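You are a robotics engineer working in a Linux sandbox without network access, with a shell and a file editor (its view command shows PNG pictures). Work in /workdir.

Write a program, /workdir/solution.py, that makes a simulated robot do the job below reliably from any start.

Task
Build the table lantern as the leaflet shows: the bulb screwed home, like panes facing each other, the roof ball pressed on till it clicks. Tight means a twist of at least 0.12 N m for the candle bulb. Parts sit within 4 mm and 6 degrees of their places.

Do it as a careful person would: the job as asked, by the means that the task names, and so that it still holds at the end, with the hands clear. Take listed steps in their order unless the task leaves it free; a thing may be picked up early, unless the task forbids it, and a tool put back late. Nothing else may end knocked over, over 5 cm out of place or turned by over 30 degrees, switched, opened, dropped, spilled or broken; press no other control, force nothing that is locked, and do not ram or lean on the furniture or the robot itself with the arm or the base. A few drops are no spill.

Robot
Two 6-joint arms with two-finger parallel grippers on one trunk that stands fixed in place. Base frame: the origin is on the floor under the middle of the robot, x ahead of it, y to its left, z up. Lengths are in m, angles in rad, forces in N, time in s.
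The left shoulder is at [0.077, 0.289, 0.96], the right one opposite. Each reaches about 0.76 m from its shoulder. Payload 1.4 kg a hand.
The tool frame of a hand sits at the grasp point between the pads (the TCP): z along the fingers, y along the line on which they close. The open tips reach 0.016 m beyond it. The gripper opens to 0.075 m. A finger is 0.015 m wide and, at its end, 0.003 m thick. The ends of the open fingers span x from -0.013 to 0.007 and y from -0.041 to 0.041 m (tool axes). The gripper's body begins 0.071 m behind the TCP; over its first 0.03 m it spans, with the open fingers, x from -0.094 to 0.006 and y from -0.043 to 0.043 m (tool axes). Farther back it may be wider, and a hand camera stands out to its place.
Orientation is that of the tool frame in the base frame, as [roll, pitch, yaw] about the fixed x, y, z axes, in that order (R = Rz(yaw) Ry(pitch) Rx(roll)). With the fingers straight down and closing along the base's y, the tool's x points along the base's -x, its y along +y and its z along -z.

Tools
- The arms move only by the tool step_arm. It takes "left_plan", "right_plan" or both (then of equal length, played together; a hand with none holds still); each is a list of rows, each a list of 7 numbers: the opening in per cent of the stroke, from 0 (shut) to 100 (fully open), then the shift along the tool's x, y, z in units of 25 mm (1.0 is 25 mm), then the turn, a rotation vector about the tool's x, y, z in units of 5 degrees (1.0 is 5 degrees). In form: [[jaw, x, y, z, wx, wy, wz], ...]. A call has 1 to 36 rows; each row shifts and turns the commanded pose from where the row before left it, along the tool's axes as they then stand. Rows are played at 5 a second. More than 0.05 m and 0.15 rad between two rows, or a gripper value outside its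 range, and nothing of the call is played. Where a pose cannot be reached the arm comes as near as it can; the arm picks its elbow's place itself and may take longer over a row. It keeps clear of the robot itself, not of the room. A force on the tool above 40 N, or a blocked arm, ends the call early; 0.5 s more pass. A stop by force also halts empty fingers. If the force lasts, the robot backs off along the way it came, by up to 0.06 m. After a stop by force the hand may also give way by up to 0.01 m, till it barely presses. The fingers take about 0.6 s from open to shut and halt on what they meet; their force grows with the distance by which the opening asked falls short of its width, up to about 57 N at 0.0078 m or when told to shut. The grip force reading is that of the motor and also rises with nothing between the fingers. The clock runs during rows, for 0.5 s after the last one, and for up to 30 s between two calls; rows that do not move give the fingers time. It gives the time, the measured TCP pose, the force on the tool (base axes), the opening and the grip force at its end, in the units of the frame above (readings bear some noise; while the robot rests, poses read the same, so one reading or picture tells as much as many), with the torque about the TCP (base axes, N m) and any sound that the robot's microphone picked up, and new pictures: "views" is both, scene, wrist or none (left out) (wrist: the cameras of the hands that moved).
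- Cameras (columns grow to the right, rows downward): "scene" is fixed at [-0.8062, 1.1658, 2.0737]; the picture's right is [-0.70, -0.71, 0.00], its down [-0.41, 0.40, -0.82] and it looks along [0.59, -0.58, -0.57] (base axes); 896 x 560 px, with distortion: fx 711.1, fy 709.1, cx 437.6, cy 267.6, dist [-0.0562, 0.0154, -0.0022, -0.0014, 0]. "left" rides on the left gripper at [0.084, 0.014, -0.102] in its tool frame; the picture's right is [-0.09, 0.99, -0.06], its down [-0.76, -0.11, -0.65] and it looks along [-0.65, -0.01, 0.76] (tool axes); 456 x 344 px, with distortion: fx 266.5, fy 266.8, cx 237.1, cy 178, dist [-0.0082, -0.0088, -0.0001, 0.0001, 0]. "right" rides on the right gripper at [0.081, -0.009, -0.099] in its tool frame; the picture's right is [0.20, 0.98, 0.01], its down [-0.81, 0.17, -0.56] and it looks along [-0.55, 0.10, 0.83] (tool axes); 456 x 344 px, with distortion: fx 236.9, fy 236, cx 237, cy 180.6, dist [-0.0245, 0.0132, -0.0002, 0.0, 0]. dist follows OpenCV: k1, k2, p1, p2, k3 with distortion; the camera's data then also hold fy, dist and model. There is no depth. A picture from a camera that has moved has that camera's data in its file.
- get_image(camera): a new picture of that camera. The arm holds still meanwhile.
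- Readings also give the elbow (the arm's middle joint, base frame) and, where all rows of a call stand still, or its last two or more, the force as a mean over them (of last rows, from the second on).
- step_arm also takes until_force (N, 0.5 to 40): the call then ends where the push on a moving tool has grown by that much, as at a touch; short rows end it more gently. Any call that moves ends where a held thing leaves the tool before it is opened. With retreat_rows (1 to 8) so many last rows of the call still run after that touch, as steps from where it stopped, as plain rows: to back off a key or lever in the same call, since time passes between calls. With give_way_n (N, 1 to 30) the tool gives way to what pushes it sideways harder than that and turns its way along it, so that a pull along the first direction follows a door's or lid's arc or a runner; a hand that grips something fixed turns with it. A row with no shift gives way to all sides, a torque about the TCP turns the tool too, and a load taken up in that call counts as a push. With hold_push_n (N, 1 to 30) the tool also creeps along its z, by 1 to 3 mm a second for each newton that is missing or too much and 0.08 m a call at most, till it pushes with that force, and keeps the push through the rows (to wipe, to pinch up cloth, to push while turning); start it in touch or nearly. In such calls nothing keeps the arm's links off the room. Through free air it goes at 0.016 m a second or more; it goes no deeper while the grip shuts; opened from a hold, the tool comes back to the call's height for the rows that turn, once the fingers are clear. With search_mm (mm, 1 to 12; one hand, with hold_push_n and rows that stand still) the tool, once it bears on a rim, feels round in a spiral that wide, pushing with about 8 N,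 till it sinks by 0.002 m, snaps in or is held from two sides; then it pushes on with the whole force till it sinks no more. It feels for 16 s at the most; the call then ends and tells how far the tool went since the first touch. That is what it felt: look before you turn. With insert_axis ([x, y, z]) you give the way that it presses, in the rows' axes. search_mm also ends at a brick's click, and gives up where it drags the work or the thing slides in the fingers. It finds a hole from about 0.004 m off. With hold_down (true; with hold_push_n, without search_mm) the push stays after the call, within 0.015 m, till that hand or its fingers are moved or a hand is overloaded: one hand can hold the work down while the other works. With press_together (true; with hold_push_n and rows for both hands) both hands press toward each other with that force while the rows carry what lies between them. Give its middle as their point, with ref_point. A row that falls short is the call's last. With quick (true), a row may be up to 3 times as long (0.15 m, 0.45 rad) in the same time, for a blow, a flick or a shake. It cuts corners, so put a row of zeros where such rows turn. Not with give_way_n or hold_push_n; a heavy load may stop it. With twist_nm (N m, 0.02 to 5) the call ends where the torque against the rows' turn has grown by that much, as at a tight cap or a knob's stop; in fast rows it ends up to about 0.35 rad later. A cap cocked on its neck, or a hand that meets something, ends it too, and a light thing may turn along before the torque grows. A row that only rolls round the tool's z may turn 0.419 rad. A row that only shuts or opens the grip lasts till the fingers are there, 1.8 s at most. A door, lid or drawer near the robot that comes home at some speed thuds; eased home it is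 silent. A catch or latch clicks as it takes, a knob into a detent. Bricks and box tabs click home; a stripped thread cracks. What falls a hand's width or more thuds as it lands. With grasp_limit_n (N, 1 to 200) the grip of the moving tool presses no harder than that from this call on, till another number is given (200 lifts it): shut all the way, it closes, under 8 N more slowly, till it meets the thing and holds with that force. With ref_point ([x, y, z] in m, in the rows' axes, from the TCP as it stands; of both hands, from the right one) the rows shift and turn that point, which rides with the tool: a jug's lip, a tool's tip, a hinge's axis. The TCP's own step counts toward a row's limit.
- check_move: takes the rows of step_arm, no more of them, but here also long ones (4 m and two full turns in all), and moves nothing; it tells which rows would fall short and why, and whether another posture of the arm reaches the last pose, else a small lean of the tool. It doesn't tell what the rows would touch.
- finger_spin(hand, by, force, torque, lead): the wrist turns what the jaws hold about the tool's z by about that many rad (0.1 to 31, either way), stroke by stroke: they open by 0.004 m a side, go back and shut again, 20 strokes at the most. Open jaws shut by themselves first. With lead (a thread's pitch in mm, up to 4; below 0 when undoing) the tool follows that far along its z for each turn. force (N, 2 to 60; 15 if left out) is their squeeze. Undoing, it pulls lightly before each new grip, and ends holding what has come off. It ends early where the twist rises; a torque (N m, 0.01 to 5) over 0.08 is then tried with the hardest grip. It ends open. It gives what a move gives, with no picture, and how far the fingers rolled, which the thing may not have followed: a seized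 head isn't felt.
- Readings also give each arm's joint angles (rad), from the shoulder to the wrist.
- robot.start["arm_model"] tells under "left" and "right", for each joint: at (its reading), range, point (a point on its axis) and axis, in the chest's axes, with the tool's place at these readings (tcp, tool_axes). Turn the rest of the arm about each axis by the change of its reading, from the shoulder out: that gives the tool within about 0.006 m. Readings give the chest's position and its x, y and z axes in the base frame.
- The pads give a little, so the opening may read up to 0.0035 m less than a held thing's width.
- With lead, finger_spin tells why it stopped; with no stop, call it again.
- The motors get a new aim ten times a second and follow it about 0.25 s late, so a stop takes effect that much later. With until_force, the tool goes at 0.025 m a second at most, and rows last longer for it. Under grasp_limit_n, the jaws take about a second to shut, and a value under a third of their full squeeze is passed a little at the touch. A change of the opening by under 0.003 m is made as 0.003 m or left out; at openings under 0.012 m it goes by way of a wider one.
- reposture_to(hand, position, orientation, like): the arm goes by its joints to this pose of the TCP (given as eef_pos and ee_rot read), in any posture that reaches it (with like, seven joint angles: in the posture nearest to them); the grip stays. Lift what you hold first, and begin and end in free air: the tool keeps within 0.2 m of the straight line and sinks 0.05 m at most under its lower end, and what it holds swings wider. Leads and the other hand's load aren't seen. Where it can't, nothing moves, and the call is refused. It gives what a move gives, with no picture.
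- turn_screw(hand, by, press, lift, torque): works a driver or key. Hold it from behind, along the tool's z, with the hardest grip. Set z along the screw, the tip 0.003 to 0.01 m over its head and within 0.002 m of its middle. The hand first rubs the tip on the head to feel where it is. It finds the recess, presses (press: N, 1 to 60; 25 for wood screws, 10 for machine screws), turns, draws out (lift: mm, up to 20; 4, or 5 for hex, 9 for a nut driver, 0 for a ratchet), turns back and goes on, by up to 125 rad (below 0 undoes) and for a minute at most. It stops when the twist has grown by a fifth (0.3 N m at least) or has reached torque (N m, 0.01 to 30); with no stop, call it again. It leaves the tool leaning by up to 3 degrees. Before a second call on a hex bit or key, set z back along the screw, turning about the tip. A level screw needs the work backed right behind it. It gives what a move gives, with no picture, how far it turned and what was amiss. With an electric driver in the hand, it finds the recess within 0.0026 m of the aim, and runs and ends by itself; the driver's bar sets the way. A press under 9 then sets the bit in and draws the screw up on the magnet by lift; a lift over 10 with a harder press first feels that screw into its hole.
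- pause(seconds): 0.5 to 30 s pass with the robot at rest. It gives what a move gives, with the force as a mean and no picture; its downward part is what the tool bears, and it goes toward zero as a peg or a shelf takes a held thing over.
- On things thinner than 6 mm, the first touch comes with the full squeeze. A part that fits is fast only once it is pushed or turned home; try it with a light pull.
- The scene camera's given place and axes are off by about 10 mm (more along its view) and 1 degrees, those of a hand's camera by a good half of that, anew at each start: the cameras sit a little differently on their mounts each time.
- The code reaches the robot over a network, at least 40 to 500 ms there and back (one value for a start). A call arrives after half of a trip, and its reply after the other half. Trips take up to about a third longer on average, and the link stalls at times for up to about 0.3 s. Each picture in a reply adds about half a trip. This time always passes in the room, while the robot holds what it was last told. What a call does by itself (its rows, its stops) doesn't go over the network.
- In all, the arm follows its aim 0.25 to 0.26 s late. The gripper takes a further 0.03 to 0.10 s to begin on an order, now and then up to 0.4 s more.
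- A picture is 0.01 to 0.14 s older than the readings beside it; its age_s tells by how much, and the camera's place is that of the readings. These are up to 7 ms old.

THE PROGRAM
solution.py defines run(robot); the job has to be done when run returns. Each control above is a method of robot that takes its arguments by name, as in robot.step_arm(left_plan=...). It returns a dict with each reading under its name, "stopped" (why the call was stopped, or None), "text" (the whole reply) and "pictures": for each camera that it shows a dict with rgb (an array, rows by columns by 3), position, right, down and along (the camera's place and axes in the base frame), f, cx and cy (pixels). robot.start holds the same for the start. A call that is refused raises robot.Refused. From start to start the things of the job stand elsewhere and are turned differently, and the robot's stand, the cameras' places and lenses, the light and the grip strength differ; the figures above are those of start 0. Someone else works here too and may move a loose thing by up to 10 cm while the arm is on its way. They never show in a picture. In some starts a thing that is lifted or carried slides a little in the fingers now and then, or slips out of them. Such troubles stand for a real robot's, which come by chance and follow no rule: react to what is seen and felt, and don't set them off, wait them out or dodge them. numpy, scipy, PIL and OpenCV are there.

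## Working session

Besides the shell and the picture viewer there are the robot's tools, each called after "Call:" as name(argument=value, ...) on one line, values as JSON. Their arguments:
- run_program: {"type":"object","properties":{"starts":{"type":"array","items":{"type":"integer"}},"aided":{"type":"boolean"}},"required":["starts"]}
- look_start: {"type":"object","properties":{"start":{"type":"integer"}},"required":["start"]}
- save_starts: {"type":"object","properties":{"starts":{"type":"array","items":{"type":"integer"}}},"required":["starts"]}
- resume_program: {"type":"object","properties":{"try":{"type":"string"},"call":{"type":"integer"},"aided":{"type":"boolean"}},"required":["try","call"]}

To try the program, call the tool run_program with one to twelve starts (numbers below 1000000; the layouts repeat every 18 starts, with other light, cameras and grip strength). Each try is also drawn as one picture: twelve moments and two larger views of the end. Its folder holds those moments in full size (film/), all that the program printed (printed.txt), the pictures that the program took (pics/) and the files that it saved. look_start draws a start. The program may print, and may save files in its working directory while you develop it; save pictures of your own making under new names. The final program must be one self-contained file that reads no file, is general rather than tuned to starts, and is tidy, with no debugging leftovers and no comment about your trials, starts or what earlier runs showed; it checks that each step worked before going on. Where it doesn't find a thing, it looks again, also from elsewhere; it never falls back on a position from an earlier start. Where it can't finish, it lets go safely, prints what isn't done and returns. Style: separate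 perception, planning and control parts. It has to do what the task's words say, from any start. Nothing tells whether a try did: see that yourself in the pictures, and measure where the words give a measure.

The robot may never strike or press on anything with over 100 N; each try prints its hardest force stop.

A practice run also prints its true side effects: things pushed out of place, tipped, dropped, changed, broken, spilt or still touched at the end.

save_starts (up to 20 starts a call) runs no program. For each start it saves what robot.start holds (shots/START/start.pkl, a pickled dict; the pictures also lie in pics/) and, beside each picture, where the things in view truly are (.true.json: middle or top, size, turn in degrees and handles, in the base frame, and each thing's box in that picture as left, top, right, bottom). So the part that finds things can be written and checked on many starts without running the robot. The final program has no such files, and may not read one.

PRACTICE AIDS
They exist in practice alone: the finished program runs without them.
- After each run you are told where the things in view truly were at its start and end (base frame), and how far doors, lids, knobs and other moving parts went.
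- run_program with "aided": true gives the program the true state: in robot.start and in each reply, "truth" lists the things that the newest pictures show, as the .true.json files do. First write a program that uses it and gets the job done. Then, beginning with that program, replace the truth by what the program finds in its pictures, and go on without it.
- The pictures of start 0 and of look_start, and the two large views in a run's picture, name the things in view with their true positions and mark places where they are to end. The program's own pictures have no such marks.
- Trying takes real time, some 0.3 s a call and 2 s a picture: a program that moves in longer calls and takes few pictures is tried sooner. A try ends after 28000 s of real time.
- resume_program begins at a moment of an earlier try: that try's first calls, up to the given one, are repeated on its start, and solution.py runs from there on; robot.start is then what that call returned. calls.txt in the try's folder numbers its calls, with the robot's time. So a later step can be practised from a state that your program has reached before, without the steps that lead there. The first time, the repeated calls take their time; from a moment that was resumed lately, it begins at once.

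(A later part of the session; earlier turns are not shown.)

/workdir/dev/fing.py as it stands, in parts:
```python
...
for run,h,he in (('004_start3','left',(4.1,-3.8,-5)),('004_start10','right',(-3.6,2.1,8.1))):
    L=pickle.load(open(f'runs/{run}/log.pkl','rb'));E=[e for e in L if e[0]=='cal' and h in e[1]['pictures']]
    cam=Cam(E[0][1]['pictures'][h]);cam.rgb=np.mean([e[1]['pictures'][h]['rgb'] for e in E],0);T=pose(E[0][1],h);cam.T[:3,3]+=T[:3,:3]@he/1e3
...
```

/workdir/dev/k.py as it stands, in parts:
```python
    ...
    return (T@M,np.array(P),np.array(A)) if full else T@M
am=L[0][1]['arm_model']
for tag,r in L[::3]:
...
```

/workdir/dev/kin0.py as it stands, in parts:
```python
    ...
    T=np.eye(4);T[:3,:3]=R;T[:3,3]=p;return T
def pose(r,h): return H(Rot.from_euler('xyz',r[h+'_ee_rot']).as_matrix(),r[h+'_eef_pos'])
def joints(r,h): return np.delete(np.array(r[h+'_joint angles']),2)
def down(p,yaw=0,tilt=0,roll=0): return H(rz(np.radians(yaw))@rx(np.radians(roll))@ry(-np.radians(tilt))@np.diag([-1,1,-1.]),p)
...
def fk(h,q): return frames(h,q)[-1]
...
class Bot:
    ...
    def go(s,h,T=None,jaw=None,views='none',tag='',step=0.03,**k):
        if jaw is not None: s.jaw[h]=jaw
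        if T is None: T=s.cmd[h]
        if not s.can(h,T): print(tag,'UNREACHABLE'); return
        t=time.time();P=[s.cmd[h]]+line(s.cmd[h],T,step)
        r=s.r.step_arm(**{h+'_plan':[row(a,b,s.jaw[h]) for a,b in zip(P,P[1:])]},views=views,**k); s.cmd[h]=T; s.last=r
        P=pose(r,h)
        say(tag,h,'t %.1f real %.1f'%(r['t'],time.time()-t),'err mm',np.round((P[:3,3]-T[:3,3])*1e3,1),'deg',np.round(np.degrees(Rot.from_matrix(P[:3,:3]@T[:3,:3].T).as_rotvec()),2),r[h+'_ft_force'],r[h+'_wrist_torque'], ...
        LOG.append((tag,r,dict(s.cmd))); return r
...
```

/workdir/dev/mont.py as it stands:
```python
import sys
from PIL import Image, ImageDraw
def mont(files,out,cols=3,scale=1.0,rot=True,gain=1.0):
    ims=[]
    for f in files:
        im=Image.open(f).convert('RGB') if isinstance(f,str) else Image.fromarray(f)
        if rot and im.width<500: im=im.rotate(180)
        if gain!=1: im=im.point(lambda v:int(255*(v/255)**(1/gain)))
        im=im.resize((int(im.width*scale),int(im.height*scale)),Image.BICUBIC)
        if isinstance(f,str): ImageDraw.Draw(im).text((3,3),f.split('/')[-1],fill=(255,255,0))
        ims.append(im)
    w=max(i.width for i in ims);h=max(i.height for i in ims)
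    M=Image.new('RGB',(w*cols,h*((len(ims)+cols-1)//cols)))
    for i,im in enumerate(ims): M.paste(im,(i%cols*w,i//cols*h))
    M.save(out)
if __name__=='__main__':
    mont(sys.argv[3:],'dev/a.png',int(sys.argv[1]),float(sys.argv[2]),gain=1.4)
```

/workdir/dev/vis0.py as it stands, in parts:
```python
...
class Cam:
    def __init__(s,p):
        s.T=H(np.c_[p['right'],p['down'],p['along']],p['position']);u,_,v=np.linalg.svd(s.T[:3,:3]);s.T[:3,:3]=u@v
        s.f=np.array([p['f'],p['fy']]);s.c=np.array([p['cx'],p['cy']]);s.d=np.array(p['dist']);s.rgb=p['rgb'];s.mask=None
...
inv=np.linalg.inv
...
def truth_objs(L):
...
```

View /workdir/dev/a.png

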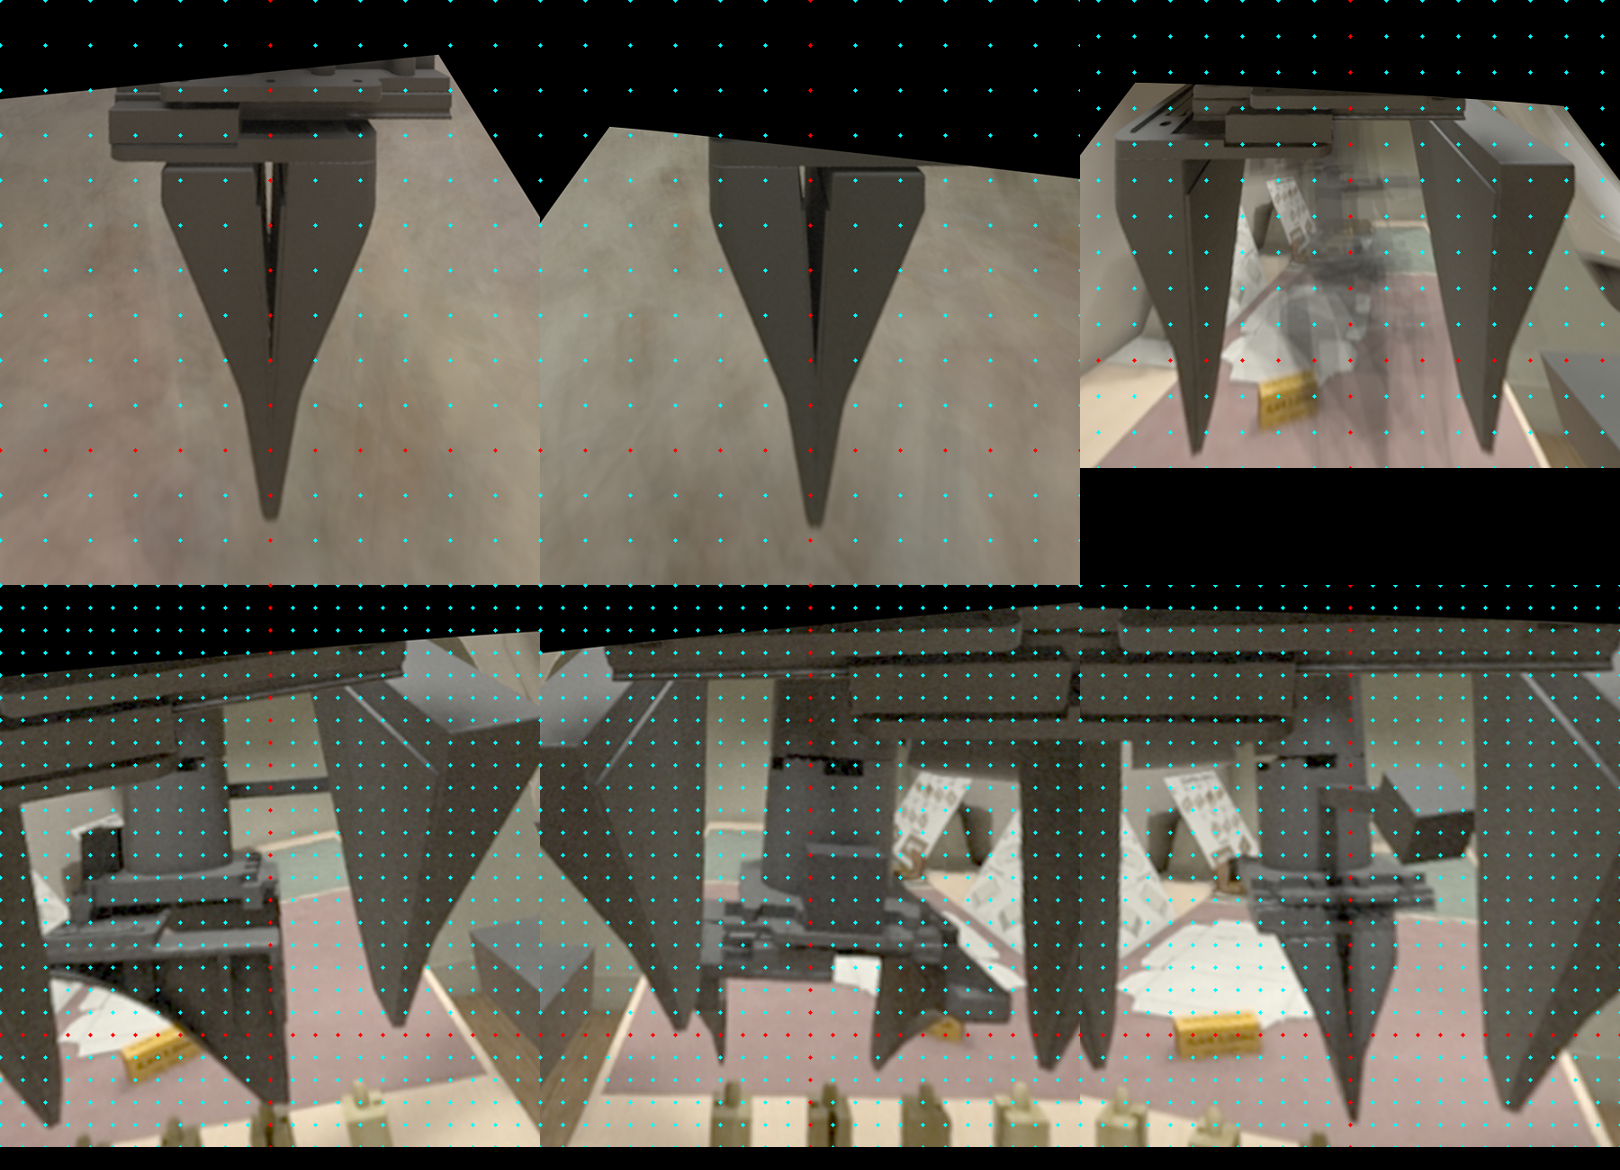

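```bash
cd /workdir; cat > src/00_geometry.py <<'E'
"""Builds the table lantern with two arms, guided by the hand cameras.

The file has five parts: geometry, part shapes, perception, planning and control; the job itself
comes last. Perception fits edge models of the parts to the pictures and keeps one joint estimate
of the parts' poses, the kit's size and the errors of the arms' own readings.
"""
import copy
import itertools
from collections import namedtuple

import cv2
import numpy as np
from numpy.linalg import norm
from scipy.spatial import ConvexHull
from scipy.spatial.transform import Rotation

MM = 1e-3
DEG = np.pi / 180
QUARTER = np.pi / 2
SIDES = ("left", "right")
UP = np.array([0.0, 0.0, 1.0])


class Setback(Exception):
    """A step did not work out; the message says what was seen."""


# ==================================================================================================
# Geometry. Poses are 4 x 4 matrices; most functions also take stacks of them.
# ==================================================================================================

def shift(x=0.0, y=0.0, z=0.0):
    x, y, z = np.broadcast_arrays(x, y, z)
    pose = np.tile(np.eye(4), x.shape + (1, 1))
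    pose[..., :3, 3] = np.stack([x, y, z], -1)
    return pose


def turn(axis, angle):
    """Rotation about the axis named "x", "y" or "z"."""
    i, j = {"x": (1, 2), "y": (2, 0), "z": (0, 1)}[axis]
    pose = np.tile(np.eye(4), np.shape(angle) + (1, 1))
    pose[..., i, i] = pose[..., j, j] = np.cos(angle)
    pose[..., j, i] = np.sin(angle)
    pose[..., i, j] = -np.sin(angle)
    return pose


def make_pose(rotation, position):
    pose = shift(*position)
    pose[:3, :3] = Rotation.from_matrix(rotation).as_matrix()
    return pose


def invert(pose):
    return np.linalg.inv(pose)


def apply(pose, points):
    """Points (n x 3) carried by a pose, or by each pose of a stack."""
    return np.asarray(points) @ np.swapaxes(pose[..., :3, :3], -1, -2) + pose[..., None, :3, 3]


def to_local(pose, point):
    return (point - pose[:3, 3]) @ pose[:3, :3]


def from_vector(vector):
    pose = shift(*vector[:3])
    pose[:3, :3] = cv2.Rodrigues(np.array(vector[3:], float))[0]
    return pose


def to_vector(pose):
    return np.r_[pose[:3, 3], Rotation.from_matrix(pose[:3, :3]).as_rotvec()]


def adjoint(pose):
    """Maps a small motion in a pose's own axes to the same motion about the base's origin."""
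    rotation, (x, y, z) = pose[:3, :3], pose[:3, 3]
    matrix = np.zeros((6, 6))
    matrix[:3, :3] = matrix[3:, 3:] = rotation
    matrix[:3, 3:] = np.array([[0, -z, y], [z, 0, -x], [-y, x, 0]]) @ rotation
    return matrix


def unit(vectors):
    return vectors / (norm(vectors, axis=-1, keepdims=True) + 1e-12)


def yaw_of(pose):
    return np.arctan2(pose[..., 1, 0], pose[..., 0, 0])


def lean_of(pose):
    return np.arccos(np.clip(pose[..., 2, 2], -1, 1))


def wrap(angle, period=2 * np.pi):
    return (angle + period / 2) % period - period / 2


def grid(*axes):
    """All combinations of the given values, as one flat array for each argument."""
    return [values.ravel() for values in np.meshgrid(*axes, indexing="ij")]


def attitude(heading, tilt):
    """Tool orientation: the fingers lean by tilt from straight down toward the heading."""
    return turn("z", heading) @ turn("y", np.pi - np.asarray(tilt))


def straight(start, goal, step, turn_step):
    """Evenly spaced poses from just after start up to goal."""
    motion = to_vector(invert(start) @ goal)
    count = int(max(norm(motion[:3]) / step, norm(motion[3:]) / turn_step)) + 1
    return np.array([start @ from_vector(motion * (i + 1) / count) for i in range(count)])


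class Kinematics:
    """One arm as its readings describe it: a yaw joint, three pitch joints, a yaw and a roll."""

    SQUARE = np.array([0, 0, QUARTER, 0, QUARTER, 0])

    def __init__(self, model, chest):
        moving = [i for i, axis in enumerate(model["axis"]) if any(axis)]
        self.low, self.high = np.array(model["range"])[moving].T
        pose, points, axes = shift(*chest), [], []
        for i, angle in zip(moving, self.SQUARE):
            point, axis = np.array(model["point"][i]), unit(np.array(model["axis"][i]))
            points.append(apply(pose, [point])[0])
            axes.append(pose[:3, :3] @ axis)
            swing = from_vector(np.r_[0, 0, 0, axis * (angle - model["at"][i])])
            pose = pose @ shift(*point) @ swing @ shift(*-point)
        wrist = np.array([points[4][0], points[0][1], points[3][2]])
        self.signs = np.round(np.sum(axes, 1))
        self.base = np.r_[points[0][:2], points[1][2]]
        self.links = np.diff([np.zeros(3), self.base, *points[1:4], wrist, wrist], axis=0)
        self.links[1:, 1] = 0
        self.tool = shift(*(apply(pose, [model["tcp"]])[0] - wrist)) @ turn("y", QUARTER)

    def frames(self, joints):
        """The frames of the six joints and of the tool."""
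        angles = (joints - self.SQUARE) * self.signs
        frames = [np.eye(4)]
        for i, axis in enumerate("zyyyzx"):
            frames.append(frames[-1] @ shift(*self.links[i]) @ turn(axis, angles[..., i]))
        return frames[1:] + [frames[-1] @ self.tool]

    def forward(self, joints):
        return self.frames(joints)[-1]

    def screws(self, joints):
        """Column by column, the motion about the base's origin that each joint causes."""
        frames = np.array(self.frames(joints)[:6])
        axes = frames[range(6), :3, [2, 1, 1, 1, 2, 0]] * self.signs[:, None]
        return np.c_[np.cross(frames[:, :3, 3], axes), axes].T

    def jacobian(self, joints, point):
        return adjoint(shift(*-point)) @ self.screws(joints)

    def inverse(self, pose):
        """Joint angles with the elbow up; NaN where the pose is too far away."""
        wrist = pose @ invert(self.tool)
        x, y, z = np.moveaxis(wrist[..., :3, 3] - self.base, -1, 0)
        yaw = np.arctan2(y, x)
        hand = turn("z", -yaw) @ wrist
        pitch = np.arctan2(-hand[..., 2, 0], hand[..., 0, 0])
        swing = np.arcsin(np.clip(hand[..., 1, 0], -1, 1))
        roll = np.arctan2(-hand[..., 1, 2], hand[..., 1, 1])
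        out = np.hypot(x, y) - self.links[1, 0] - self.links[4, 0] * np.cos(pitch)
        up = z + self.links[4, 0] * np.sin(pitch)
        upper, fore = norm(self.links[2]), norm(self.links[3])
        cosine = (out ** 2 + up ** 2 - upper ** 2 - fore ** 2) / (2 * upper * fore)
        bend = np.arccos(np.where(abs(cosine) < 1, cosine, np.nan))
        shoulder = np.arctan2(out, up) - np.arctan2(fore * np.sin(bend), upper + fore * cosine)
        elbow = bend - np.arctan2(self.links[3, 0], self.links[3, 2])
        angles = np.stack([yaw, shoulder, elbow, pitch - shoulder - elbow, swing, roll], -1)
        return angles * self.signs + self.SQUARE

    def room(self, joints):
        """The angle left to the nearest joint limit or to a stretched elbow; below 0 if none."""
        stretched = np.arctan2(self.links[3, 2], self.links[3, 0]) + 0.15
        low = np.maximum(self.low, [-np.inf, -np.inf, stretched, -np.inf, 0.3, -np.inf])
        high = np.minimum(self.high, [np.inf, np.inf, 2.75, np.inf, np.pi - 0.3, np.inf])
        return np.nan_to_num(np.minimum(joints - low, high - joints).min(-1), nan=-1.0)
E
cat > src/10_shapes.py <<'E'


# ==================================================================================================
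# Shapes. The kit's measures are in mm at its nominal size; its true size is found by perception.
# ==================================================================================================

CORNERS = np.array([[1, 1], [-1, 1], [-1, -1], [1, -1]])
PLINTH_HALF, PLINTH_TOP, HOLDER_TOP, POST_SPAN = 74, 32, 60, 52
POST_HALF, POST_BODY, POST_LENGTH, POST_SEAT = 10, 135, 146, 14
PANE_HALF, PANE_HEIGHT = 46.25, 116.5
FRAME_HALF, FRAME_INNER, FRAME_HEIGHT = 68, 40.3, 13
ROOF_HALF, ROOF_EAVE, VENT_HALF, VENT_FOOT, VENT_TOP, PIN_TOP = 61, 8, 15, 38, 53, 62
RACK_TOP, BULB_SLOT = 24, -135
POST_SLOTS, PANE_SLOTS = (-72, -24, 24, 72), (-63, -21, 21, 63)
BULB_PROFILE = [(7, 0), (7, 20), (10, 28), (15, 38), (17.5, 50), (16, 64), (11, 78), (5, 86),
                (0.1, 88)]
BALL_PROFILE = [(8, 0), (8, 9), (6.5, 10.2), (8.7, 13), (10, 18), (8.7, 23), (5, 26.7), (0.1, 28)]


class Shape:
    """The edges that a picture shows of a rigid thing, and convex solids that fill it."""

    def __init__(self):
        self.edges = np.zeros((0, 13))      # point, step along the edge, two face normals, weight
        self.rings = np.zeros((0, 5))       # radius, height, normal (two values), length
        self.solids = []                    # face planes
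        self.corners = []                   # the solids' vertices

    def edge(self, start, end, normal, other_normal, weight=1.0):
        span = np.subtract(end, start)
        count = max(2, int(norm(span) / 4))
        points = start + np.outer((np.arange(count) + 0.75) / (count + 0.5), span)
        rest = np.tile(np.r_[span / count, normal, other_normal, weight], (count, 1))
        if weight:
            self.edges = np.r_[self.edges, np.c_[points, rest]]
        return self

    def solid(self, vertices):
        planes = ConvexHull(vertices).equations
        self.solids.append(planes[np.unique(planes.round(3), axis=0, return_index=True)[1]])
        self.corners.append(np.array(vertices, float))
        return self

    def block(self, xs, ys, zs):
        return self.solid(list(itertools.product(xs, ys, zs)))

    def prism(self, half, bottom, top, top_half=None, middle=(0, 0), weights=(0.4, 1), fill=True):
        """A box or a cut pyramid; weights are those of its lower and upper edges."""
        low = np.c_[CORNERS * half + middle, [bottom] * 4]
        high = np.c_[CORNERS * (top_half or half) + middle, [top] * 4]
        normals = unit(np.cross(np.roll(low, -1, 0) - low, high - low))
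        for i in range(-1, 3):
            self.edge(low[i], low[i + 1], normals[i], -UP, weights[0])
            self.edge(high[i], high[i + 1], normals[i], UP, weights[1])
            self.edge(low[i], high[i], normals[i], normals[i - 1], top - bottom > 8)
        return self.solid(np.r_[low, high]) if fill else self

    def square(self, half, height, middle=(0, 0), weight=1.0):
        points = np.c_[CORNERS * half + middle, [height] * 4]
        for i in range(4):
            self.edge(points[i - 1], points[i], UP, UP, weight)
        return self

    def circle(self, radius, height, middle=(0, 0), facing=1):
        angles, step = np.linspace(0, 2 * np.pi, int(radius) + 6, endpoint=False, retstep=True)
        for angle in angles:
            out, along = turn("z", angle)[:3, :2].T
            point = np.r_[middle, height] + radius * out
            self.edges = np.r_[self.edges, [[*point, *along * radius * step, *UP * facing, *out, 1]]]
        return self

    def lathe(self, profile):
        """A body turned about z, from its (radius, height) outline."""
        profile = np.array(profile, float)
        for start, span in zip(profile, np.diff(profile, axis=0)):
            count = int(norm(span) / 4) + 1
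            for i in range(count):
                ring = [*start + span * (i + 0.5) / count, *unit(span[::-1]) * (1, -1)]
                self.rings = np.r_[self.rings, [ring + [norm(span) / count]]]
        outline = profile[np.unique(np.linspace(0, len(profile) - 1, 5).astype(int))]
        spokes = turn("z", np.arange(10) * np.pi / 5)
        return self.solid(apply(spokes, np.insert(outline, 1, 0, 1)).reshape(-1, 3))

    def outline(self, eye):
        """Points, steps and weights of the edges that face an eye at this point."""
        view = unit(eye - self.edges[:, :3])
        facing = np.maximum((view * self.edges[:, 6:9]).sum(1), (view * self.edges[:, 9:12]).sum(1))
        rows = [self.edges[facing > 0.05][:, [0, 1, 2, 3, 4, 5, 12]]]
        radius, height, out, up, length = self.rings.T
        cosine = (out * radius + up * (height - eye[2])) / (out * norm(eye[:2]) + 1e-9)
        for sign in (1, -1) if len(self.rings) else ():
            angle = np.arctan2(eye[1], eye[0]) + sign * np.arccos(np.clip(cosine, -1, 1))
            spoke = np.c_[np.cos(angle), np.sin(angle)]
            points = np.c_[spoke * radius[:, None], height]
            steps = unit(np.cross(np.c_[spoke * out[:, None], up], points - eye)) * length[:, None]
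            rows.append(np.c_[points, steps, np.ones(len(points))][abs(cosine) < 1])
        rows = np.concatenate(rows)
        return rows[:, :3], rows[:, 3:6], rows[:, 6]

    def hides(self, points, eye, grown):
        """Which points lie behind the solids, grown by a margin, as seen from the eye."""
        hidden = np.zeros(len(points), bool)
        rays = unit(points - eye)
        for planes, corners in zip(self.solids, self.corners):
            middle = corners.mean(0)
            reach = norm(corners - middle, axis=1).max() + 2 * abs(grown)
            near = np.flatnonzero((rays @ (middle - eye)) ** 2 > norm(middle - eye) ** 2 - reach ** 2)
            at_point = points[near] @ planes[:, :3].T + planes[:, 3] - grown
            at_eye = planes[:, :3] @ eye + planes[:, 3] - grown
            crossing = at_point / (at_point - at_eye + 1e-12)
            enters = np.where(at_point > 0, np.where(at_eye > 0, 2, crossing), 0).max(1)
            leaves = np.where((at_point <= 0) & (at_eye > 0), crossing, 1).min(1)
            hidden[near] |= enters < leaves
        return hidden


def plinth_shape():
    shape = Shape().prism(PLINTH_HALF - 0.3, 0, PLINTH_TOP - 0.35)
    for corner in CORNERS * POST_SPAN:
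        shape.square(10.9, PLINTH_TOP - 0.2, corner, 1.5)
    shape.lathe([(15, PLINTH_TOP), (15, HOLDER_TOP)])
    return shape.circle(15, HOLDER_TOP - 0.4).circle(7.3, HOLDER_TOP - 0.4)


def post_shape():
    shape = Shape().prism(POST_HALF - 0.15, 0.3, POST_BODY - 0.4, weights=(1.5, 1.5))
    return shape.lathe([(4, POST_BODY), (4, 142), (3.5, 144), (2, 145.5), (0.1, POST_LENGTH)])


def frame_shape():
    shape = Shape().prism(FRAME_HALF - 0.25, 0.2, FRAME_HEIGHT - 0.2, fill=False)
    shape.square(FRAME_INNER, FRAME_HEIGHT - 0.2).square(FRAME_INNER, 0.2, weight=0.4)
    for sign in (1, -1):
        bar, length = (sign * FRAME_INNER, sign * FRAME_HALF), (-FRAME_HALF, FRAME_HALF)
        shape.block(bar, length, (0, FRAME_HEIGHT)).block(length, bar, (0, FRAME_HEIGHT))
    for corner in CORNERS * POST_SPAN:
        shape.circle(5.05, FRAME_HEIGHT, corner)
    return shape


def roof_shape():
    shape = Shape().prism(ROOF_HALF, ROOF_EAVE, ROOF_EAVE + 2, weights=(0.5, 0.5))
    shape.prism(ROOF_HALF, ROOF_EAVE + 2, VENT_FOOT, VENT_HALF - 0.3, weights=(0, 0.4))
    shape.prism(VENT_HALF - 0.3, VENT_FOOT, VENT_TOP, weights=(0, 1))
    return shape.lathe([(2.5, VENT_TOP), (2.5, PIN_TOP - 1), (0.1, PIN_TOP)])


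def finger_shape(sign):
    """One finger in the tool's axes, with its pad at y = 0."""
    sections = np.array([(16, -7, 1.7), (-11, -28, 6.2), (-42, -60, 18.7), (-54, -88, 23.5),
                         (-72, -94, 24)])
    shape = Shape()
    for pair in zip(sections, sections[1:]):
        shape.solid([(x, y, z) for z, back, thick in pair
                     for x in (5, back) for y in (0, sign * thick)])
    rim = [(5, 0, 16)] + [(5, sign * thick, z) for z, _, thick in sections[:4]]
    for start, end in zip(rim, rim[1:]):
        shape.edge(start, end, (1, 0, 0), (1, 0, 0))
    return shape


def hand_shape():
    shape = Shape().block((-94, 6), (-42, 42), (-95, -64)).block((-76, -14), (-30, 30), (-200, -95))
    return shape


SHAPES = {
    "plinth": plinth_shape(),
    "post": post_shape(),
    "frame": frame_shape(),
    "roof": roof_shape(),
    "pane": Shape().prism((PANE_HALF, 1.5), 0, PANE_HEIGHT, weights=(1, 1)),
    "bulb": Shape().lathe(BULB_PROFILE),
    "ball": Shape().lathe(BALL_PROFILE).circle(8, 0, facing=-1),
    "post rack": Shape().prism((128.7, 19.9), 0, RACK_TOP - 0.5, middle=(-29.2, 0)),
    "pane rack": Shape().prism((77.8, 54.8), 0, RACK_TOP - 0.4),
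    "hand": hand_shape(),
    "finger+": finger_shape(1),
    "finger-": finger_shape(-1),
    "camera": Shape(),
    "table": Shape(),
}
E
cat > src/20_perception.py <<'E'


# ==================================================================================================
# Perception
# ==================================================================================================

class Picture:
    """A hand camera's picture with the readings that go with it."""

    def __init__(self, side, data, readings):
        self.side, self.readings, self.rgb = side, readings, np.asarray(data["rgb"])
        self.focal = np.array([data["f"], data.get("fy", data["f"])])
        self.centre = np.array([data["cx"], data["cy"]])
        self.distortion = np.array(data.get("dist", np.zeros(5)))
        self.size = np.array(self.rgb.shape[1::-1])
        self.light = cv2.GaussianBlur(((self.rgb + np.float32(6)) / 100) ** 2.2, (0, 0), 0.5)
        self.grain = edge_grain(self.light ** (1 / 3) * 140, 1.3)

    def project(self, points):
        """Pixels of points in the camera's axes."""
        flat = np.clip(points[..., :2] / np.maximum(points[..., 2:], MM), -1.7, 1.7)
        k1, k2, p1, p2 = self.distortion[:4]
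        r2 = (flat ** 2).sum(-1, keepdims=True)
        skew = 2 * flat.prod(-1, keepdims=True) * (p1, p2) + (r2 + 2 * flat ** 2) * (p2, p1)
        return (flat * (1 + k1 * r2 + k2 * r2 ** 2) + skew) * self.focal + self.centre

    def shows(self, points):
        pixels = self.project(points)
        return ((pixels > 4) & (pixels < self.size - 5)).all(-1) & (points[..., 2] > 0.02)

    def colours(self, points):
        return sample(self.rgb, self.project(points)[None])[0].astype(float)

    def edges_across(self, pixels, normals, reach):
        """Offsets and strengths (0 to 1) of the clearest edges along each normal."""
        offsets = np.arange(-reach - 1.5, reach + 1.6, 0.5)
        line = pixels[:, None] + offsets[:, None] * normals[:, None]
        along = (normals[:, ::-1] * (1, -1))[:, None]
        profile = np.mean([sample(self.light, line + k * along) for k in (-2, -1, 0, 1, 2)], 0)
        slope = norm(profile[:, 3:] - profile[:, :-3], axis=2)
        contrast = (65 * slope / norm(profile[:, 3:] + profile[:, :-3], axis=2) ** 0.67)[:, 1:-1]
        before, here, after = slope[:, :-2], slope[:, 1:-1], slope[:, 2:]
        found = offsets[2:-3] + 0.25 + 0.25 * (before - after) / (before - 2 * here + after - 1e-9)
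        peak = (here >= before) & (here > after) & (contrast > 2)
        strength = peak * contrast ** 2 / (contrast ** 2 + 30)
        best = np.argsort(-strength, 1)[:, :4]
        return np.take_along_axis(found * peak, best, 1), np.take_along_axis(strength, best, 1)


def sample(image, pixels):
    return cv2.remap(image, pixels.astype(np.float32), None, cv2.INTER_LINEAR,
                     borderMode=cv2.BORDER_REPLICATE)


def edge_grain(image, blur):
    """For each pixel the doubled direction of its gradient, of length near 1 on a clear edge."""
    dx, dy = cv2.Sobel(image, -1, 1, 0) / 8, cv2.Sobel(image, -1, 0, 1) / 8
    power = (dx * dx + dy * dy).sum(2) + 50
    grain = np.dstack([(dx * dx - dy * dy).sum(2) / power, 2 * (dx * dy).sum(2) / power])
    return cv2.GaussianBlur(grain, (0, 0), blur)


def doubled(normals):
    x, y = np.moveaxis(normals, -1, 0)
    return np.stack([x * x - y * y, 2 * x * y], -1)


class Body:
    """A rigid thing whose pose is kept relative to a parent: in kit mm on a part, else in m."""

    def __init__(self, kind, parent, local, slots):
        self.kind, self.parent, self.local, self.slots = kind, parent, local, slots
        self.shape = SHAPES[kind]
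        self.in_kit = kind not in ("table", "leaflet", "hand", "camera", "finger+", "finger-")
        self.colour = None

    def chain(self):
        return [self] + (self.parent.chain() if self.parent else [])


class ArmModel:
    """An arm's readings and what is known of their errors: offset, sag and backlash per joint."""

    SPREAD = np.array([[0.6, 0.8, 0.8, 3.5, 1.5, 1.8],
                       [0.0, 0.6, 0.6, 2.5, 2.0, 2.0],
                       [0.13, 0.05, 0.05, 0.1, 0.13, 0.16]]) * DEG

    def __init__(self, world, side, start):
        self.kinematics = Kinematics(start["arm_model"][side], np.round(start["chest position"], 3))
        self.errors = np.array([np.zeros(6), [0, 1.2, 0.3, 5.5, 2, 2], np.zeros(6)]) * DEG
        self.slots = world.new_slots(self.SPREAD.ravel())
        self.hand = world.add("hand", None, np.eye(4), spread(0.2, 0.2, 0.03, 0.03))
        self.fingers = [world.add(kind, self.hand, np.eye(4), spread(0.1, 0.1, 0.05, 0.05))
                        for kind in ("finger+", "finger-")]
        data = start["pictures"][side]
        camera = make_pose(np.c_[data["right"], data["down"], data["along"]], data["position"])
        tool = make_pose(Rotation.from_euler("xyz", start[side + "_ee_rot"]).as_matrix(),
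                         start[side + "_eef_pos"])
        self.camera = world.add("camera", self.hand, invert(tool) @ camera, spread(5, 7, 0.4, 0.4))
        self.side, self.joints, self.levers, self.width = side, np.zeros(6), np.zeros(6), 0.0

    def read(self, reply):
        """Joint angles, refined by the finer reading of the tool's position, and the opening."""
        joints = np.delete(reply[self.side + "_joint angles"], 2)
        position = self.kinematics.forward(joints)[:3, 3]
        jacobian = self.kinematics.jacobian(joints, position)[:3]
        miss = reply[self.side + "_eef_pos"] - position
        joints += np.linalg.solve(jacobian.T @ jacobian + 0.1 * np.eye(6), jacobian.T @ miss)
        return joints, reply[self.side + "_gripper_width"]

    def levers_at(self, joints):
        middle = apply(self.kinematics.forward(joints), [(-0.04, 0, -0.11)])[0]
        return -self.kinematics.jacobian(joints, middle)[2]

    def true_joints(self):
        return self.joints + self.errors[0] + self.errors[1] * self.levers + self.errors[2]

    def reading_for(self, true_joints):
        levers = self.levers_at(true_joints - self.errors[0])
        return true_joints - self.errors[0] - self.errors[1] * levers - self.errors[2]

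    def room(self, true_joints):
        return self.kinematics.room(true_joints - self.errors[0])


def spread(across, up, lean, yaw):
    """Standard deviations of a pose, from mm and degrees."""
    return np.array([across * MM, across * MM, up * MM, lean * DEG, lean * DEG, yaw * DEG])


Marks = namedtuple("Marks", "body points steps weights")
Match = namedtuple("Match", "share amount")


class World:
    """The joint estimate of all poses, as an iterated Kalman filter over picture edges."""

    def __init__(self, start):
        self.scale = MM
        self.covariance = np.array([[0.05 ** 2]])
        self.bodies, self.cache = [], {}
        self.arms = {side: ArmModel(self, side, start) for side in SIDES}
        self.table = self.add("table", None, shift(z=0.74), spread(0, 12, 0.1, 0))
        self.readings = {}
        self.take_readings({side: arm.read(start) for side, arm in self.arms.items()})

    # ---- Book-keeping

    def new_slots(self, deviations):
        count = len(self.covariance)
        self.covariance = np.pad(self.covariance, (0, len(deviations)))
        slots = np.arange(count, len(self.covariance))
        self.covariance[slots, slots] = np.square(deviations)
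        self.cache = {}
        return slots

    def add(self, kind, parent, local, deviations):
        self.bodies.append(Body(kind, parent, local, self.new_slots(deviations)))
        return self.bodies[-1]

    def remove(self, body):
        self.bodies = [other for other in self.bodies if body not in other.chain()]

    def family(self, body):
        return [other for other in self.bodies if body in other.chain()]

    def all(self, kind, parent=None):
        return [body for body in self.bodies if body.kind == kind and parent in (None, body.parent)]

    def one(self, kind):
        return next(iter(self.all(kind)), None)

    def forget(self, slots, deviations):
        self.covariance[slots, :] = self.covariance[:, slots] = 0
        self.covariance[slots, slots] = np.square(deviations)

    def loosen(self, body, deviations, pivot=(0, 0, 0)):
        """Allows for an unseen motion of a body about a point of its own (in m)."""
        lever = adjoint(shift(*pivot)) * deviations
        self.covariance[np.ix_(body.slots, body.slots)] += lever @ lever.T

    def put(self, body, parent, local, deviations):
        body.parent, body.local, self.cache = parent, local, {}
        self.forget(body.slots, deviations)

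    def hand_over(self, body, parent):
        """Lets a body ride on another parent from now on, keeping what is known of its pose."""
        pose, before = self.frame(body)
        body.parent, body.local = parent, invert(self.pose(parent)) @ pose
        body.local[:3, 3] /= self.scale if parent.in_kit else 1
        self.cache = {}
        change = np.eye(len(self.covariance))
        change[body.slots] += adjoint(invert(pose)) @ (before - self.frame(body)[1])
        self.covariance = change @ self.covariance @ change.T

    def take_readings(self, readings):
        for side, (joints, width) in readings.items():
            arm = self.arms[side]
            moved = np.minimum(abs(joints - arm.joints) / 0.004, 1) ** 2
            kept = np.ones(len(self.covariance))
            kept[arm.slots[12:]] = np.sqrt(1 - moved)
            self.covariance *= np.outer(kept, kept)
            self.covariance[arm.slots[12:], arm.slots[12:]] += moved * arm.SPREAD[2] ** 2
            arm.errors[2] *= abs(joints - arm.joints).max() < 0.3
            if abs(joints - arm.joints).max() > 0.1:
                self.put(arm.hand, None, np.eye(4), spread(0.3, 0.3, 0.03, 0.03))
            for finger, sign in zip(arm.fingers, (1, -1)):
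                self.put(finger, arm.hand, shift(y=sign * width / 2), spread(0.3, 0.3, 0.1, 0.1))
            arm.joints, arm.width, arm.levers = joints, width, arm.levers_at(joints)
        self.readings = readings

    def snapshot(self):
        return (self.scale, self.covariance.copy(), [(b, b.parent, b.local) for b in self.bodies],
                [arm.errors.copy() for arm in self.arms.values()])

    def restore(self, snapshot):
        self.scale, covariance, places, errors = snapshot
        self.covariance, self.cache = covariance.copy(), {}
        self.bodies = [body for body, _, _ in places]
        for body, parent, local in places:
            body.parent, body.local = parent, local
        for arm, error in zip(self.arms.values(), errors):
            arm.errors = error.copy()

    # ---- Poses and their derivatives

    def unit_of(self, body):
        return self.scale if body.in_kit else MM

    def metric(self, local):
        """A pose in kit mm as a pose in m."""
        pose = local.copy()
        pose[..., :3, 3] *= self.scale
        return pose

    def pose(self, body):
        return self.frame(body)[0]

    def frame(self, body):
        """A body's pose, and its motion about the base's origin for a change of each unknown."""
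        if body not in self.cache:
            pose, motion, local = np.eye(4), np.zeros((6, len(self.covariance))), body.local
            if body.parent:
                pose, motion = self.frame(body.parent)
                motion = motion.copy()
                if body.parent.in_kit:
                    local = self.metric(local)
                    motion[:3, 0] += pose[:3, :3] @ local[:3, 3]
            for arm in self.arms.values():
                if body is arm.hand:
                    pose = arm.kinematics.forward(arm.true_joints())
                    screws = arm.kinematics.screws(arm.true_joints())
                    motion[:, arm.slots] = np.c_[screws, screws * arm.levers, screws]
            motion[:, body.slots] = adjoint(pose @ local)
            self.cache[body] = pose @ local, motion
        return self.cache[body]

    def correct(self, change):
        self.scale *= np.exp(change[0])
        for body in self.bodies:
            body.local = self.moved(body, change[body.slots])
        for arm in self.arms.values():
            arm.errors = arm.errors + change[arm.slots].reshape(3, 6)
        self.cache = {}

    def moved(self, body, vector):
        on_part = body.parent and body.parent.in_kit
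        return body.local @ from_vector(np.r_[vector[:3] / (self.scale if on_part else 1), vector[3:]])

    def view_of(self, picture):
        return self.pose(self.arms[picture.side].camera)

    def visible(self, picture, points, ignore=()):
        """Which of these points the picture shows, with nothing known in front of them."""
        view = self.view_of(picture)
        seen = picture.shows(apply(invert(view), points))
        for body in self.bodies:
            if body.shape.solids and body not in ignore and seen.any():
                pose, size = self.pose(body), self.unit_of(body)
                seen[seen] = ~body.shape.hides(to_local(pose, points[seen]) / size,
                                               to_local(pose, view[:3, 3]) / size,
                                               2 if body.kind[:4] in ("hand", "fing") else -0.7)
        return seen

    def marks(self, picture, bodies):
        """The visible edge points of each body, in its own axes."""
        arm, view = self.arms[picture.side], self.view_of(picture)
        marks = []
        for own in (True, False):
            group = [body for body in bodies if (body in arm.fingers) == own]
            outlines = [body.shape.outline(to_local(self.pose(body), view[:3, 3]) / self.unit_of(body))
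                        for body in group]
            points = [apply(self.pose(body), outline[0] * self.unit_of(body))
                      for body, outline in zip(group, outlines)]
            seen = self.visible(picture, np.concatenate(points + [np.zeros((0, 3))]),
                                self.family(arm.hand)[:3] if own else ())
            for body, outline in zip(group, outlines):
                keep, seen = seen[:len(outline[0])], seen[len(outline[0]):]
                if keep.any():
                    marks.append(Marks(body, *(values[keep] for values in outline)))
        return marks

    def predict(self, picture, marks):
        """Pixels, normals and weights of the marks, and each pixel's change with the unknowns."""
        view, view_motion = self.frame(self.arms[picture.side].camera)
        to_view = invert(view)
        results = []
        for body, points, steps, weights in marks:
            pose, motion = self.frame(body)
            pose, size = to_view @ pose, self.unit_of(body)
            spots = apply(pose, points * size)
            pixels = picture.project(spots)
            along = picture.project(apply(pose, (points + 0.1 * steps) * size)) - pixels
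            lens = np.zeros((len(spots), 2, 3))
            lens[:, [0, 1], [0, 1]] = 1
            lens[:, :, 2] = -spots[:, :2] / spots[:, 2:]
            lens *= (picture.focal / spots[:, 2:])[:, :, None]
            per_motion = np.concatenate([lens, np.cross(spots[:, None], lens)], 2)
            slopes = per_motion.reshape(-1, 6) @ (adjoint(to_view) @ (motion - view_motion))
            slopes[:, 0] += body.in_kit * (lens * (spots - pose[:3, 3])[:, None]).sum(2).ravel()
            results.append((pixels, unit(along[:, ::-1] * (-1, 1)),
                            weights * np.minimum(2 * norm(along, axis=1), 1.5),
                            slopes.reshape(len(spots), 2, -1)))
        return [np.concatenate(values) for values in zip(*results)]

    # ---- Fitting

    def align(self, picture, marks):
        """Searches along the three most uncertain ways in which the marks can move together."""
        pixels, normals, weights, slopes = self.predict(picture, marks)
        every = slice(None, None, len(pixels) // 160 + 1)
        pixels, normals, weights, slopes = pixels[every], normals[every], weights[every], slopes[every]
        across = (slopes * normals[:, :, None]).sum(1)
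        variances, ways = np.linalg.eigh(across @ self.covariance @ across.T)
        sizes = np.sqrt(np.maximum(variances[-3:], 1e-9) / len(pixels))
        if len(pixels) < 8 or sizes.max() < 1:
            return np.zeros(len(self.covariance))
        modes = self.covariance @ across.T @ ways[:, -3:] / (sizes * np.sqrt(len(pixels)))
        trials = np.array(grid(*[np.linspace(-3, 3, 2 * int(min(size, 14) * 2) + 1) * (size >= 0.5)
                                 for size in sizes])).T
        trials = trials[norm(trials, axis=1) < 3.3]
        moves = (slopes @ modes).reshape(-1, 3).T.astype(np.float32)
        wanted = (doubled(normals) * weights[:, None]).ravel() / weights.sum()
        scores = []
        for chunk in np.array_split(trials.astype(np.float32), len(trials) // 4000 + 1):
            spots = (chunk @ moves).reshape(len(chunk), -1, 2) + pixels.astype(np.float32)
            scores.append(cv2.remap(picture.grain, spots, None, cv2.INTER_NEAREST)
                          .reshape(len(chunk), -1) @ wanted)
        return modes @ trials[np.argmax(np.concatenate(scores) - 0.004 * (trials ** 2).sum(1))]

    def fit(self, picture, bodies):
        """Fits bodies to a picture and takes the result into the estimate."""
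        marks = self.marks(picture, bodies)
        if not marks:
            return {}
        total = self.align(picture, marks)
        self.correct(total)
        identity = np.eye(len(total))
        for blurs in ((4, 3), (2.5, 2), (1.5, 1), (0.7, 0.6))[0 if total.any() else 2:]:
            if blurs[0] in (4, 1.5) and total.any():
                marks = self.marks(picture, bodies) or marks
            pixels, normals, weights, slopes = self.predict(picture, marks)
            across = (slopes * normals[:, :, None]).sum(1)
            offsets, strengths = picture.edges_across(pixels, normals, 2 * blurs[0] + 1)
            step = np.zeros(len(total))
            for blur in np.repeat(blurs, 2):
                misses = offsets - (across @ step)[:, None]
                belief = strengths / (1 + (misses / blur) ** 2) ** 2
                chosen = np.arange(len(pixels)), belief.argmax(1)
                weighted = across.T * (weights * belief[chosen] / (0.6 + blur) ** 2)
                information = weighted @ across
                gain = np.linalg.solve(identity + self.covariance @ information, self.covariance)
                step = gain @ (weighted @ offsets[chosen] + information @ total) - total
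            self.correct(step)
            total = total + step
        self.covariance = (gain + gain.T) / 2
        hits = weights * ((abs(misses) < 0.9) & (strengths > 0.3)).any(1)
        ends = np.cumsum([len(mark.points) for mark in marks])[:-1]
        return {mark.body: Match(hit.sum() / (weight.sum() + 1e-9), weight.sum())
                for mark, hit, weight in zip(marks, np.split(hits, ends), np.split(weights, ends))}

    def try_fit(self, picture, bodies, least=0.5):
        """Like fit, but leaves the estimate alone unless enough of the edges are really there."""
        before = self.snapshot()
        matches = self.fit(picture, bodies)
        whole = pooled(matches.values())
        if whole.share < least or whole.amount < 6:
            self.restore(before)
        return matches


def pooled(matches):
    amount = sum(match.amount for match in matches)
    return Match(sum(match.share * match.amount for match in matches) / (amount + 1e-9), amount)
E
cat > dev/lib.py <<'E'
import glob,sys,os,pickle,time
os.environ.setdefault('OPENBLAS_NUM_THREADS','1')
sys.path.insert(0,'/workdir/dev')
for f in sorted(glob.glob('/workdir/src/*.py')): exec(compile(open(f).read(),f,'exec'))
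from mont import mont
np.set_printoptions(precision=2,suppress=True,linewidth=170)
def draw(w,pic,z=2,bodies=None,crop=None):
    im=cv2.resize((255*(pic.rgb/255)**0.7).astype(np.uint8),None,fx=z,fy=z,interpolation=cv2.INTER_CUBIC)
    m=w.marks(pic,bodies or w.bodies)
    if m:
        for p in w.predict(pic,m)[0]: cv2.circle(im,tuple(int(x) for x in np.round(((p+0.5)*z-0.5)*8)),5,(0,255,255),-1,cv2.LINE_AA,3)
    if crop is not None: im=cv2.getRectSubPix(im,(int(crop[2]*z),int(crop[3]*z)),(crop[0]*z,crop[1]*z))
    return im[::-1,::-1].copy()
def pics_of(w,replies):
    return [Picture(s,r['pictures'][s],{h:a.read(r) for h,a in w.arms.items()}) for r in replies for s in SIDES if s in r.get('pictures',{})]
E
cat > dev/t1.py <<'E'
from lib import *
import vis0
L=pickle.load(open(f'runs/{sys.argv[1]}/log.pkl','rb'));w=World(L[0][1]);objs,sc=vis0.truth_objs(L)
k=w.arms['right'].kinematics;q=np.array([.3,.5,1.2,.7,1.2,.5]);print(abs(k.forward(q)-vis0.fk('right',q)).max(),abs(k.inverse(k.forward(q))-q).max())
P=pics_of(w,[e[1] for e in L])
for p in P[:4]:
    w.take_readings(p.readings);a=w.arms[p.side];c=a.camera.local.copy();print(p.side,[np.round(m,2) for m in w.try_fit(p,a.fingers).values()],(a.camera.local-c)[:3,3]*1e3)
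X=objs[0][1].copy();X[2,3]=0;pl=w.add('plinth',w.table,X,spread(15,0,0,2));ims=[]
for i,p in enumerate(P[4::2]):
    t=time.time();w.take_readings(p.readings);a=w.arms[p.side];f=w.try_fit(p,a.fingers);m=w.try_fit(p,[pl])
    print(p.side,np.round(pooled(f.values()),2),np.round(pooled(m.values()),2),'sc %.4f/%.4f z %.4f'%(w.scale*1e3,sc*1e3,w.pose(pl)[2,3]),w.pose(pl)[:2,3]*1e3,a.errors[0]/DEG,'%.2f'%(time.time()-t))
    if i%9==1: ims.append(draw(w,p))
mont(ims,'dev/a.png',2,0.8)
E
python dev/t1.py 004_start10
```

```text
6.619928740608794e-05 4.91593796283496e-05
left [array([ 0.97, 22.71]), array([ 0.97, 25.31])] [-8.7111 -7.0942  5.9358]
right [array([ 0.92, 25.78]), array([ 1.  , 24.22])] [-6.5268  0.8722  8.6136]
right [array([ 0.92, 24.98]), array([ 0.97, 24.65])] [-0.4514  0.1699  0.8168]
left [array([ 0.97, 24.36]), array([ 1.  , 24.16])] [-0.3084 -0.0187  0.4882]
left [ 0.96 48.54] [  0.98 174.17] sc 0.9683/0.9674 z 0.7299 [557.9003 -35.7965] [ 0.0454 -0.0077 -0.0641  2.716   1.1457 -1.3964] 0.05
left [ 0.94 48.53] [  0.98 171.4 ] sc 0.9688/0.9674 z 0.7297 [558.5797 -32.0464] [ 0.1565 -0.1739 -0.0991  3.1614  1.5808 -0.7738] 0.03
left [ 0.94 48.53] [  0.99 176.68] sc 0.9631/0.9674 z 0.7311 [558.145  -29.6008] [ 0.1951 -0.117  -0.1503  3.2347  1.7095 -0.6159] 0.03
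left [ 0.9  48.52] [  0.97 185.97] sc 0.9608/0.9674 z 0.7315 [557.0275 -30.1606] [ 0.1837 -0.0898 -0.1742  3.2185  1.6302 -0.6582] 0.02
left [ 0.93 48.51] [  0.97 209.36] sc 0.9628/0.9674 z 0.7313 [556.8116 -30.933 ] [ 0.1361 -0.1108 -0.231   3.3216  1.6035 -0.895 ] 0.02
left [ 0.89 48.5 ] [  0.96 208.1 ] sc 0.9603/0.9674 z 0.7320 [555.629  -31.1267] [ 0.1229 -0.1362 -0.1979  3.3206  1.5763 -1.0139] 0.03
left [ 0.93 48.5 ] [  0.98 185.59] sc 0.9609/0.9674 z 0.7338 [555.4326 -31.5305] [ 0.0513 -0.2614 -0.3101  3.4699  1.5403 -1.4415] 0.02
left [ 0.95 48.47] [  0.98 178.68] sc 0.9611/0.9674 z 0.7342 [555.216  -31.0574] [ 0.0571 -0.2927 -0.2741  3.5432  1.6094 -1.4694] 0.02
left [ 0.96 48.46] [  0.99 170.43] sc 0.9609/0.9674 z 0.7350 [554.7326 -30.3258] [ 0.0731 -0.4036 -0.234   3.6476  1.6326 -1.4281] 0.03
left [ 0.95 48.43] [  0.99 162.1 ] sc 0.9617/0.9674 z 0.7351 [554.5233 -30.3368] [ 0.0801 -0.4567 -0.1872  3.6853  1.6402 -1.4224] 0.02
left [ 0.95 48.43] [  0.98 176.98] sc 0.9633/0.9674 z 0.7352 [554.2743 -30.7515] [ 0.0831 -0.5481 -0.1692  3.7254  1.6468 -1.565 ] 0.03
left [ 0.97 48.4 ] [  0.99 184.31] sc 0.9636/0.9674 z 0.7352 [554.7095 -31.0421] [ 0.0851 -0.4878 -0.2665  3.727   1.6234 -1.4875] 0.02
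left [ 0.99 48.4 ] [  0.98 182.29] sc 0.9644/0.9674 z 0.7354 [554.464  -31.2938] [ 0.0894 -0.5592 -0.2645  3.7721  1.621  -1.5219] 0.02
left [ 0.85 48.38] [  0.94 172.28] sc 0.9642/0.9674 z 0.7361 [553.79   -31.2842] [ 0.0859 -0.6544 -0.2685  3.8703  1.6032 -1.5439] 0.02
left [ 0.97 48.38] [  0.97 171.37] sc 0.9635/0.9674 z 0.7368 [553.3369 -31.3265] [ 0.101  -0.6881 -0.328   3.9589  1.5975 -1.5982] 0.02
left [ 0.99 48.38] [  0.96 181.71] sc 0.9637/0.9674 z 0.7368 [553.425  -31.1323] [ 0.0871 -0.737  -0.27    3.9277  1.6048 -1.6338] 0.02
left [ 0.96 48.38] [ 0.97 77.24] sc 0.9644/0.9674 z 0.7369 [553.2351 -31.5592] [ 0.08   -0.7813 -0.343   3.9599  1.5436 -1.7623] 0.03
left [ 0.93 48.37] [ 0.72 89.53] sc 0.9645/0.9674 z 0.7369 [553.305  -31.4396] [ 0.0762 -0.7992 -0.3216  3.9656  1.5524 -1.7468] 0.02
right [ 0.97 49.65] [  0.95 177.07] sc 0.9651/0.9674 z 0.7349 [555.219  -29.9847] [ 0.289  -0.6506 -0.2714  3.4096  0.7021  1.4375] 0.03
right [ 0.97 49.63] [ 1.   96.16] sc 0.9657/0.9674 z 0.7347 [555.2746 -30.1017] [ 0.1813 -0.6896 -0.3519  3.5321  0.7353  1.4526] 0.02
right [ 0.98 49.63] [  0.96 191.94] sc 0.9651/0.9674 z 0.7348 [555.8446 -29.0407] [ 0.3394 -0.5825 -0.3598  3.3004  0.8368  1.4579] 0.02
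right [ 0.94 49.59] [  0.5  187.18] sc 0.9651/0.9674 z 0.7348 [555.9206 -28.9463] [ 0.3443 -0.5854 -0.3625  3.2811  0.8441  1.4439] 0.03
right [ 1.  49.6] [  0.92 193.98] sc 0.9646/0.9674 z 0.7353 [554.8397 -30.0162] [ 0.3463 -0.7401 -0.1379  3.3091  0.9672  1.6977] 0.03
right [ 0.9  49.58] [  0.96 208.91] sc 0.9637/0.9674 z 0.7369 [552.9853 -31.7974] [ 0.4918 -0.7539 -0.2308  3.7419  1.2425  2.1069] 0.02
right [ 0.97 49.56] [  0.96 174.52] sc 0.9641/0.9674 z 0.7368 [552.7848 -32.0983] [ 0.4798 -0.8346 -0.2136  3.8254  1.2773  2.1297] 0.03
right [ 0.92 49.58] [  0.9  114.39] sc 0.9643/0.9674 z 0.7369 [552.8783 -31.9511] [ 0.4942 -0.7946 -0.3339  3.934   1.3076  2.1367] 0.02
right [ 0.97 49.58] [  0.45 207.18] sc 0.9642/0.9674 z 0.7369 [552.909  -31.9001] [ 0.5006 -0.7998 -0.3322  3.926   1.3169  2.1396] 0.03
right [ 0.97 49.59] [  0.92 186.91] sc 0.9655/0.9674 z 0.7366 [552.6169 -32.5524] [ 0.4262 -0.8192 -0.4023  4.1199  1.1419  2.0591] 0.03
right [ 0.95 49.6 ] [  0.91 165.54] sc 0.9664/0.9674 z 0.7364 [552.7556 -32.7109] [ 0.4278 -0.8256 -0.3885  4.1116  1.116   2.0095] 0.02
right [ 0.94 49.59] [  0.95 203.11] sc 0.9657/0.9674 z 0.7361 [552.4367 -33.0849] [ 0.4102 -0.8335 -0.284   4.0488  1.1165  2.0121] 0.02
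right [ 0.87 49.58] [  0.96 189.76] sc 0.9655/0.9674 z 0.7362 [552.3479 -33.1259] [ 0.3966 -0.822  -0.2788  4.045   1.1039  2.0077] 0.02
right [ 0.88 49.57] [  0.9 208.3] sc 0.9648/0.9674 z 0.7364 [552.371  -32.9772] [ 0.3945 -0.728  -0.3432  4.074   1.11    2.011 ] 0.02
right [ 0.96 49.55] [  0.93 186.78] sc 0.9656/0.9674 z 0.7361 [552.1356 -33.4427] [ 0.3676 -0.7786 -0.3482  4.153   1.0765  2.042 ] 0.02
right [ 0.97 49.52] [  0.93 205.49] sc 0.9654/0.9674 z 0.7363 [551.9174 -33.5844] [ 0.3566 -0.8502 -0.3083  4.1786  1.0771  2.0848] 0.02
right [ 0.97 49.52] [  0.96 184.39] sc 0.9653/0.9674 z 0.7364 [551.8418 -33.5972] [ 0.3603 -0.8663 -0.2867  4.1705  1.0727  2.1027] 0.02
```

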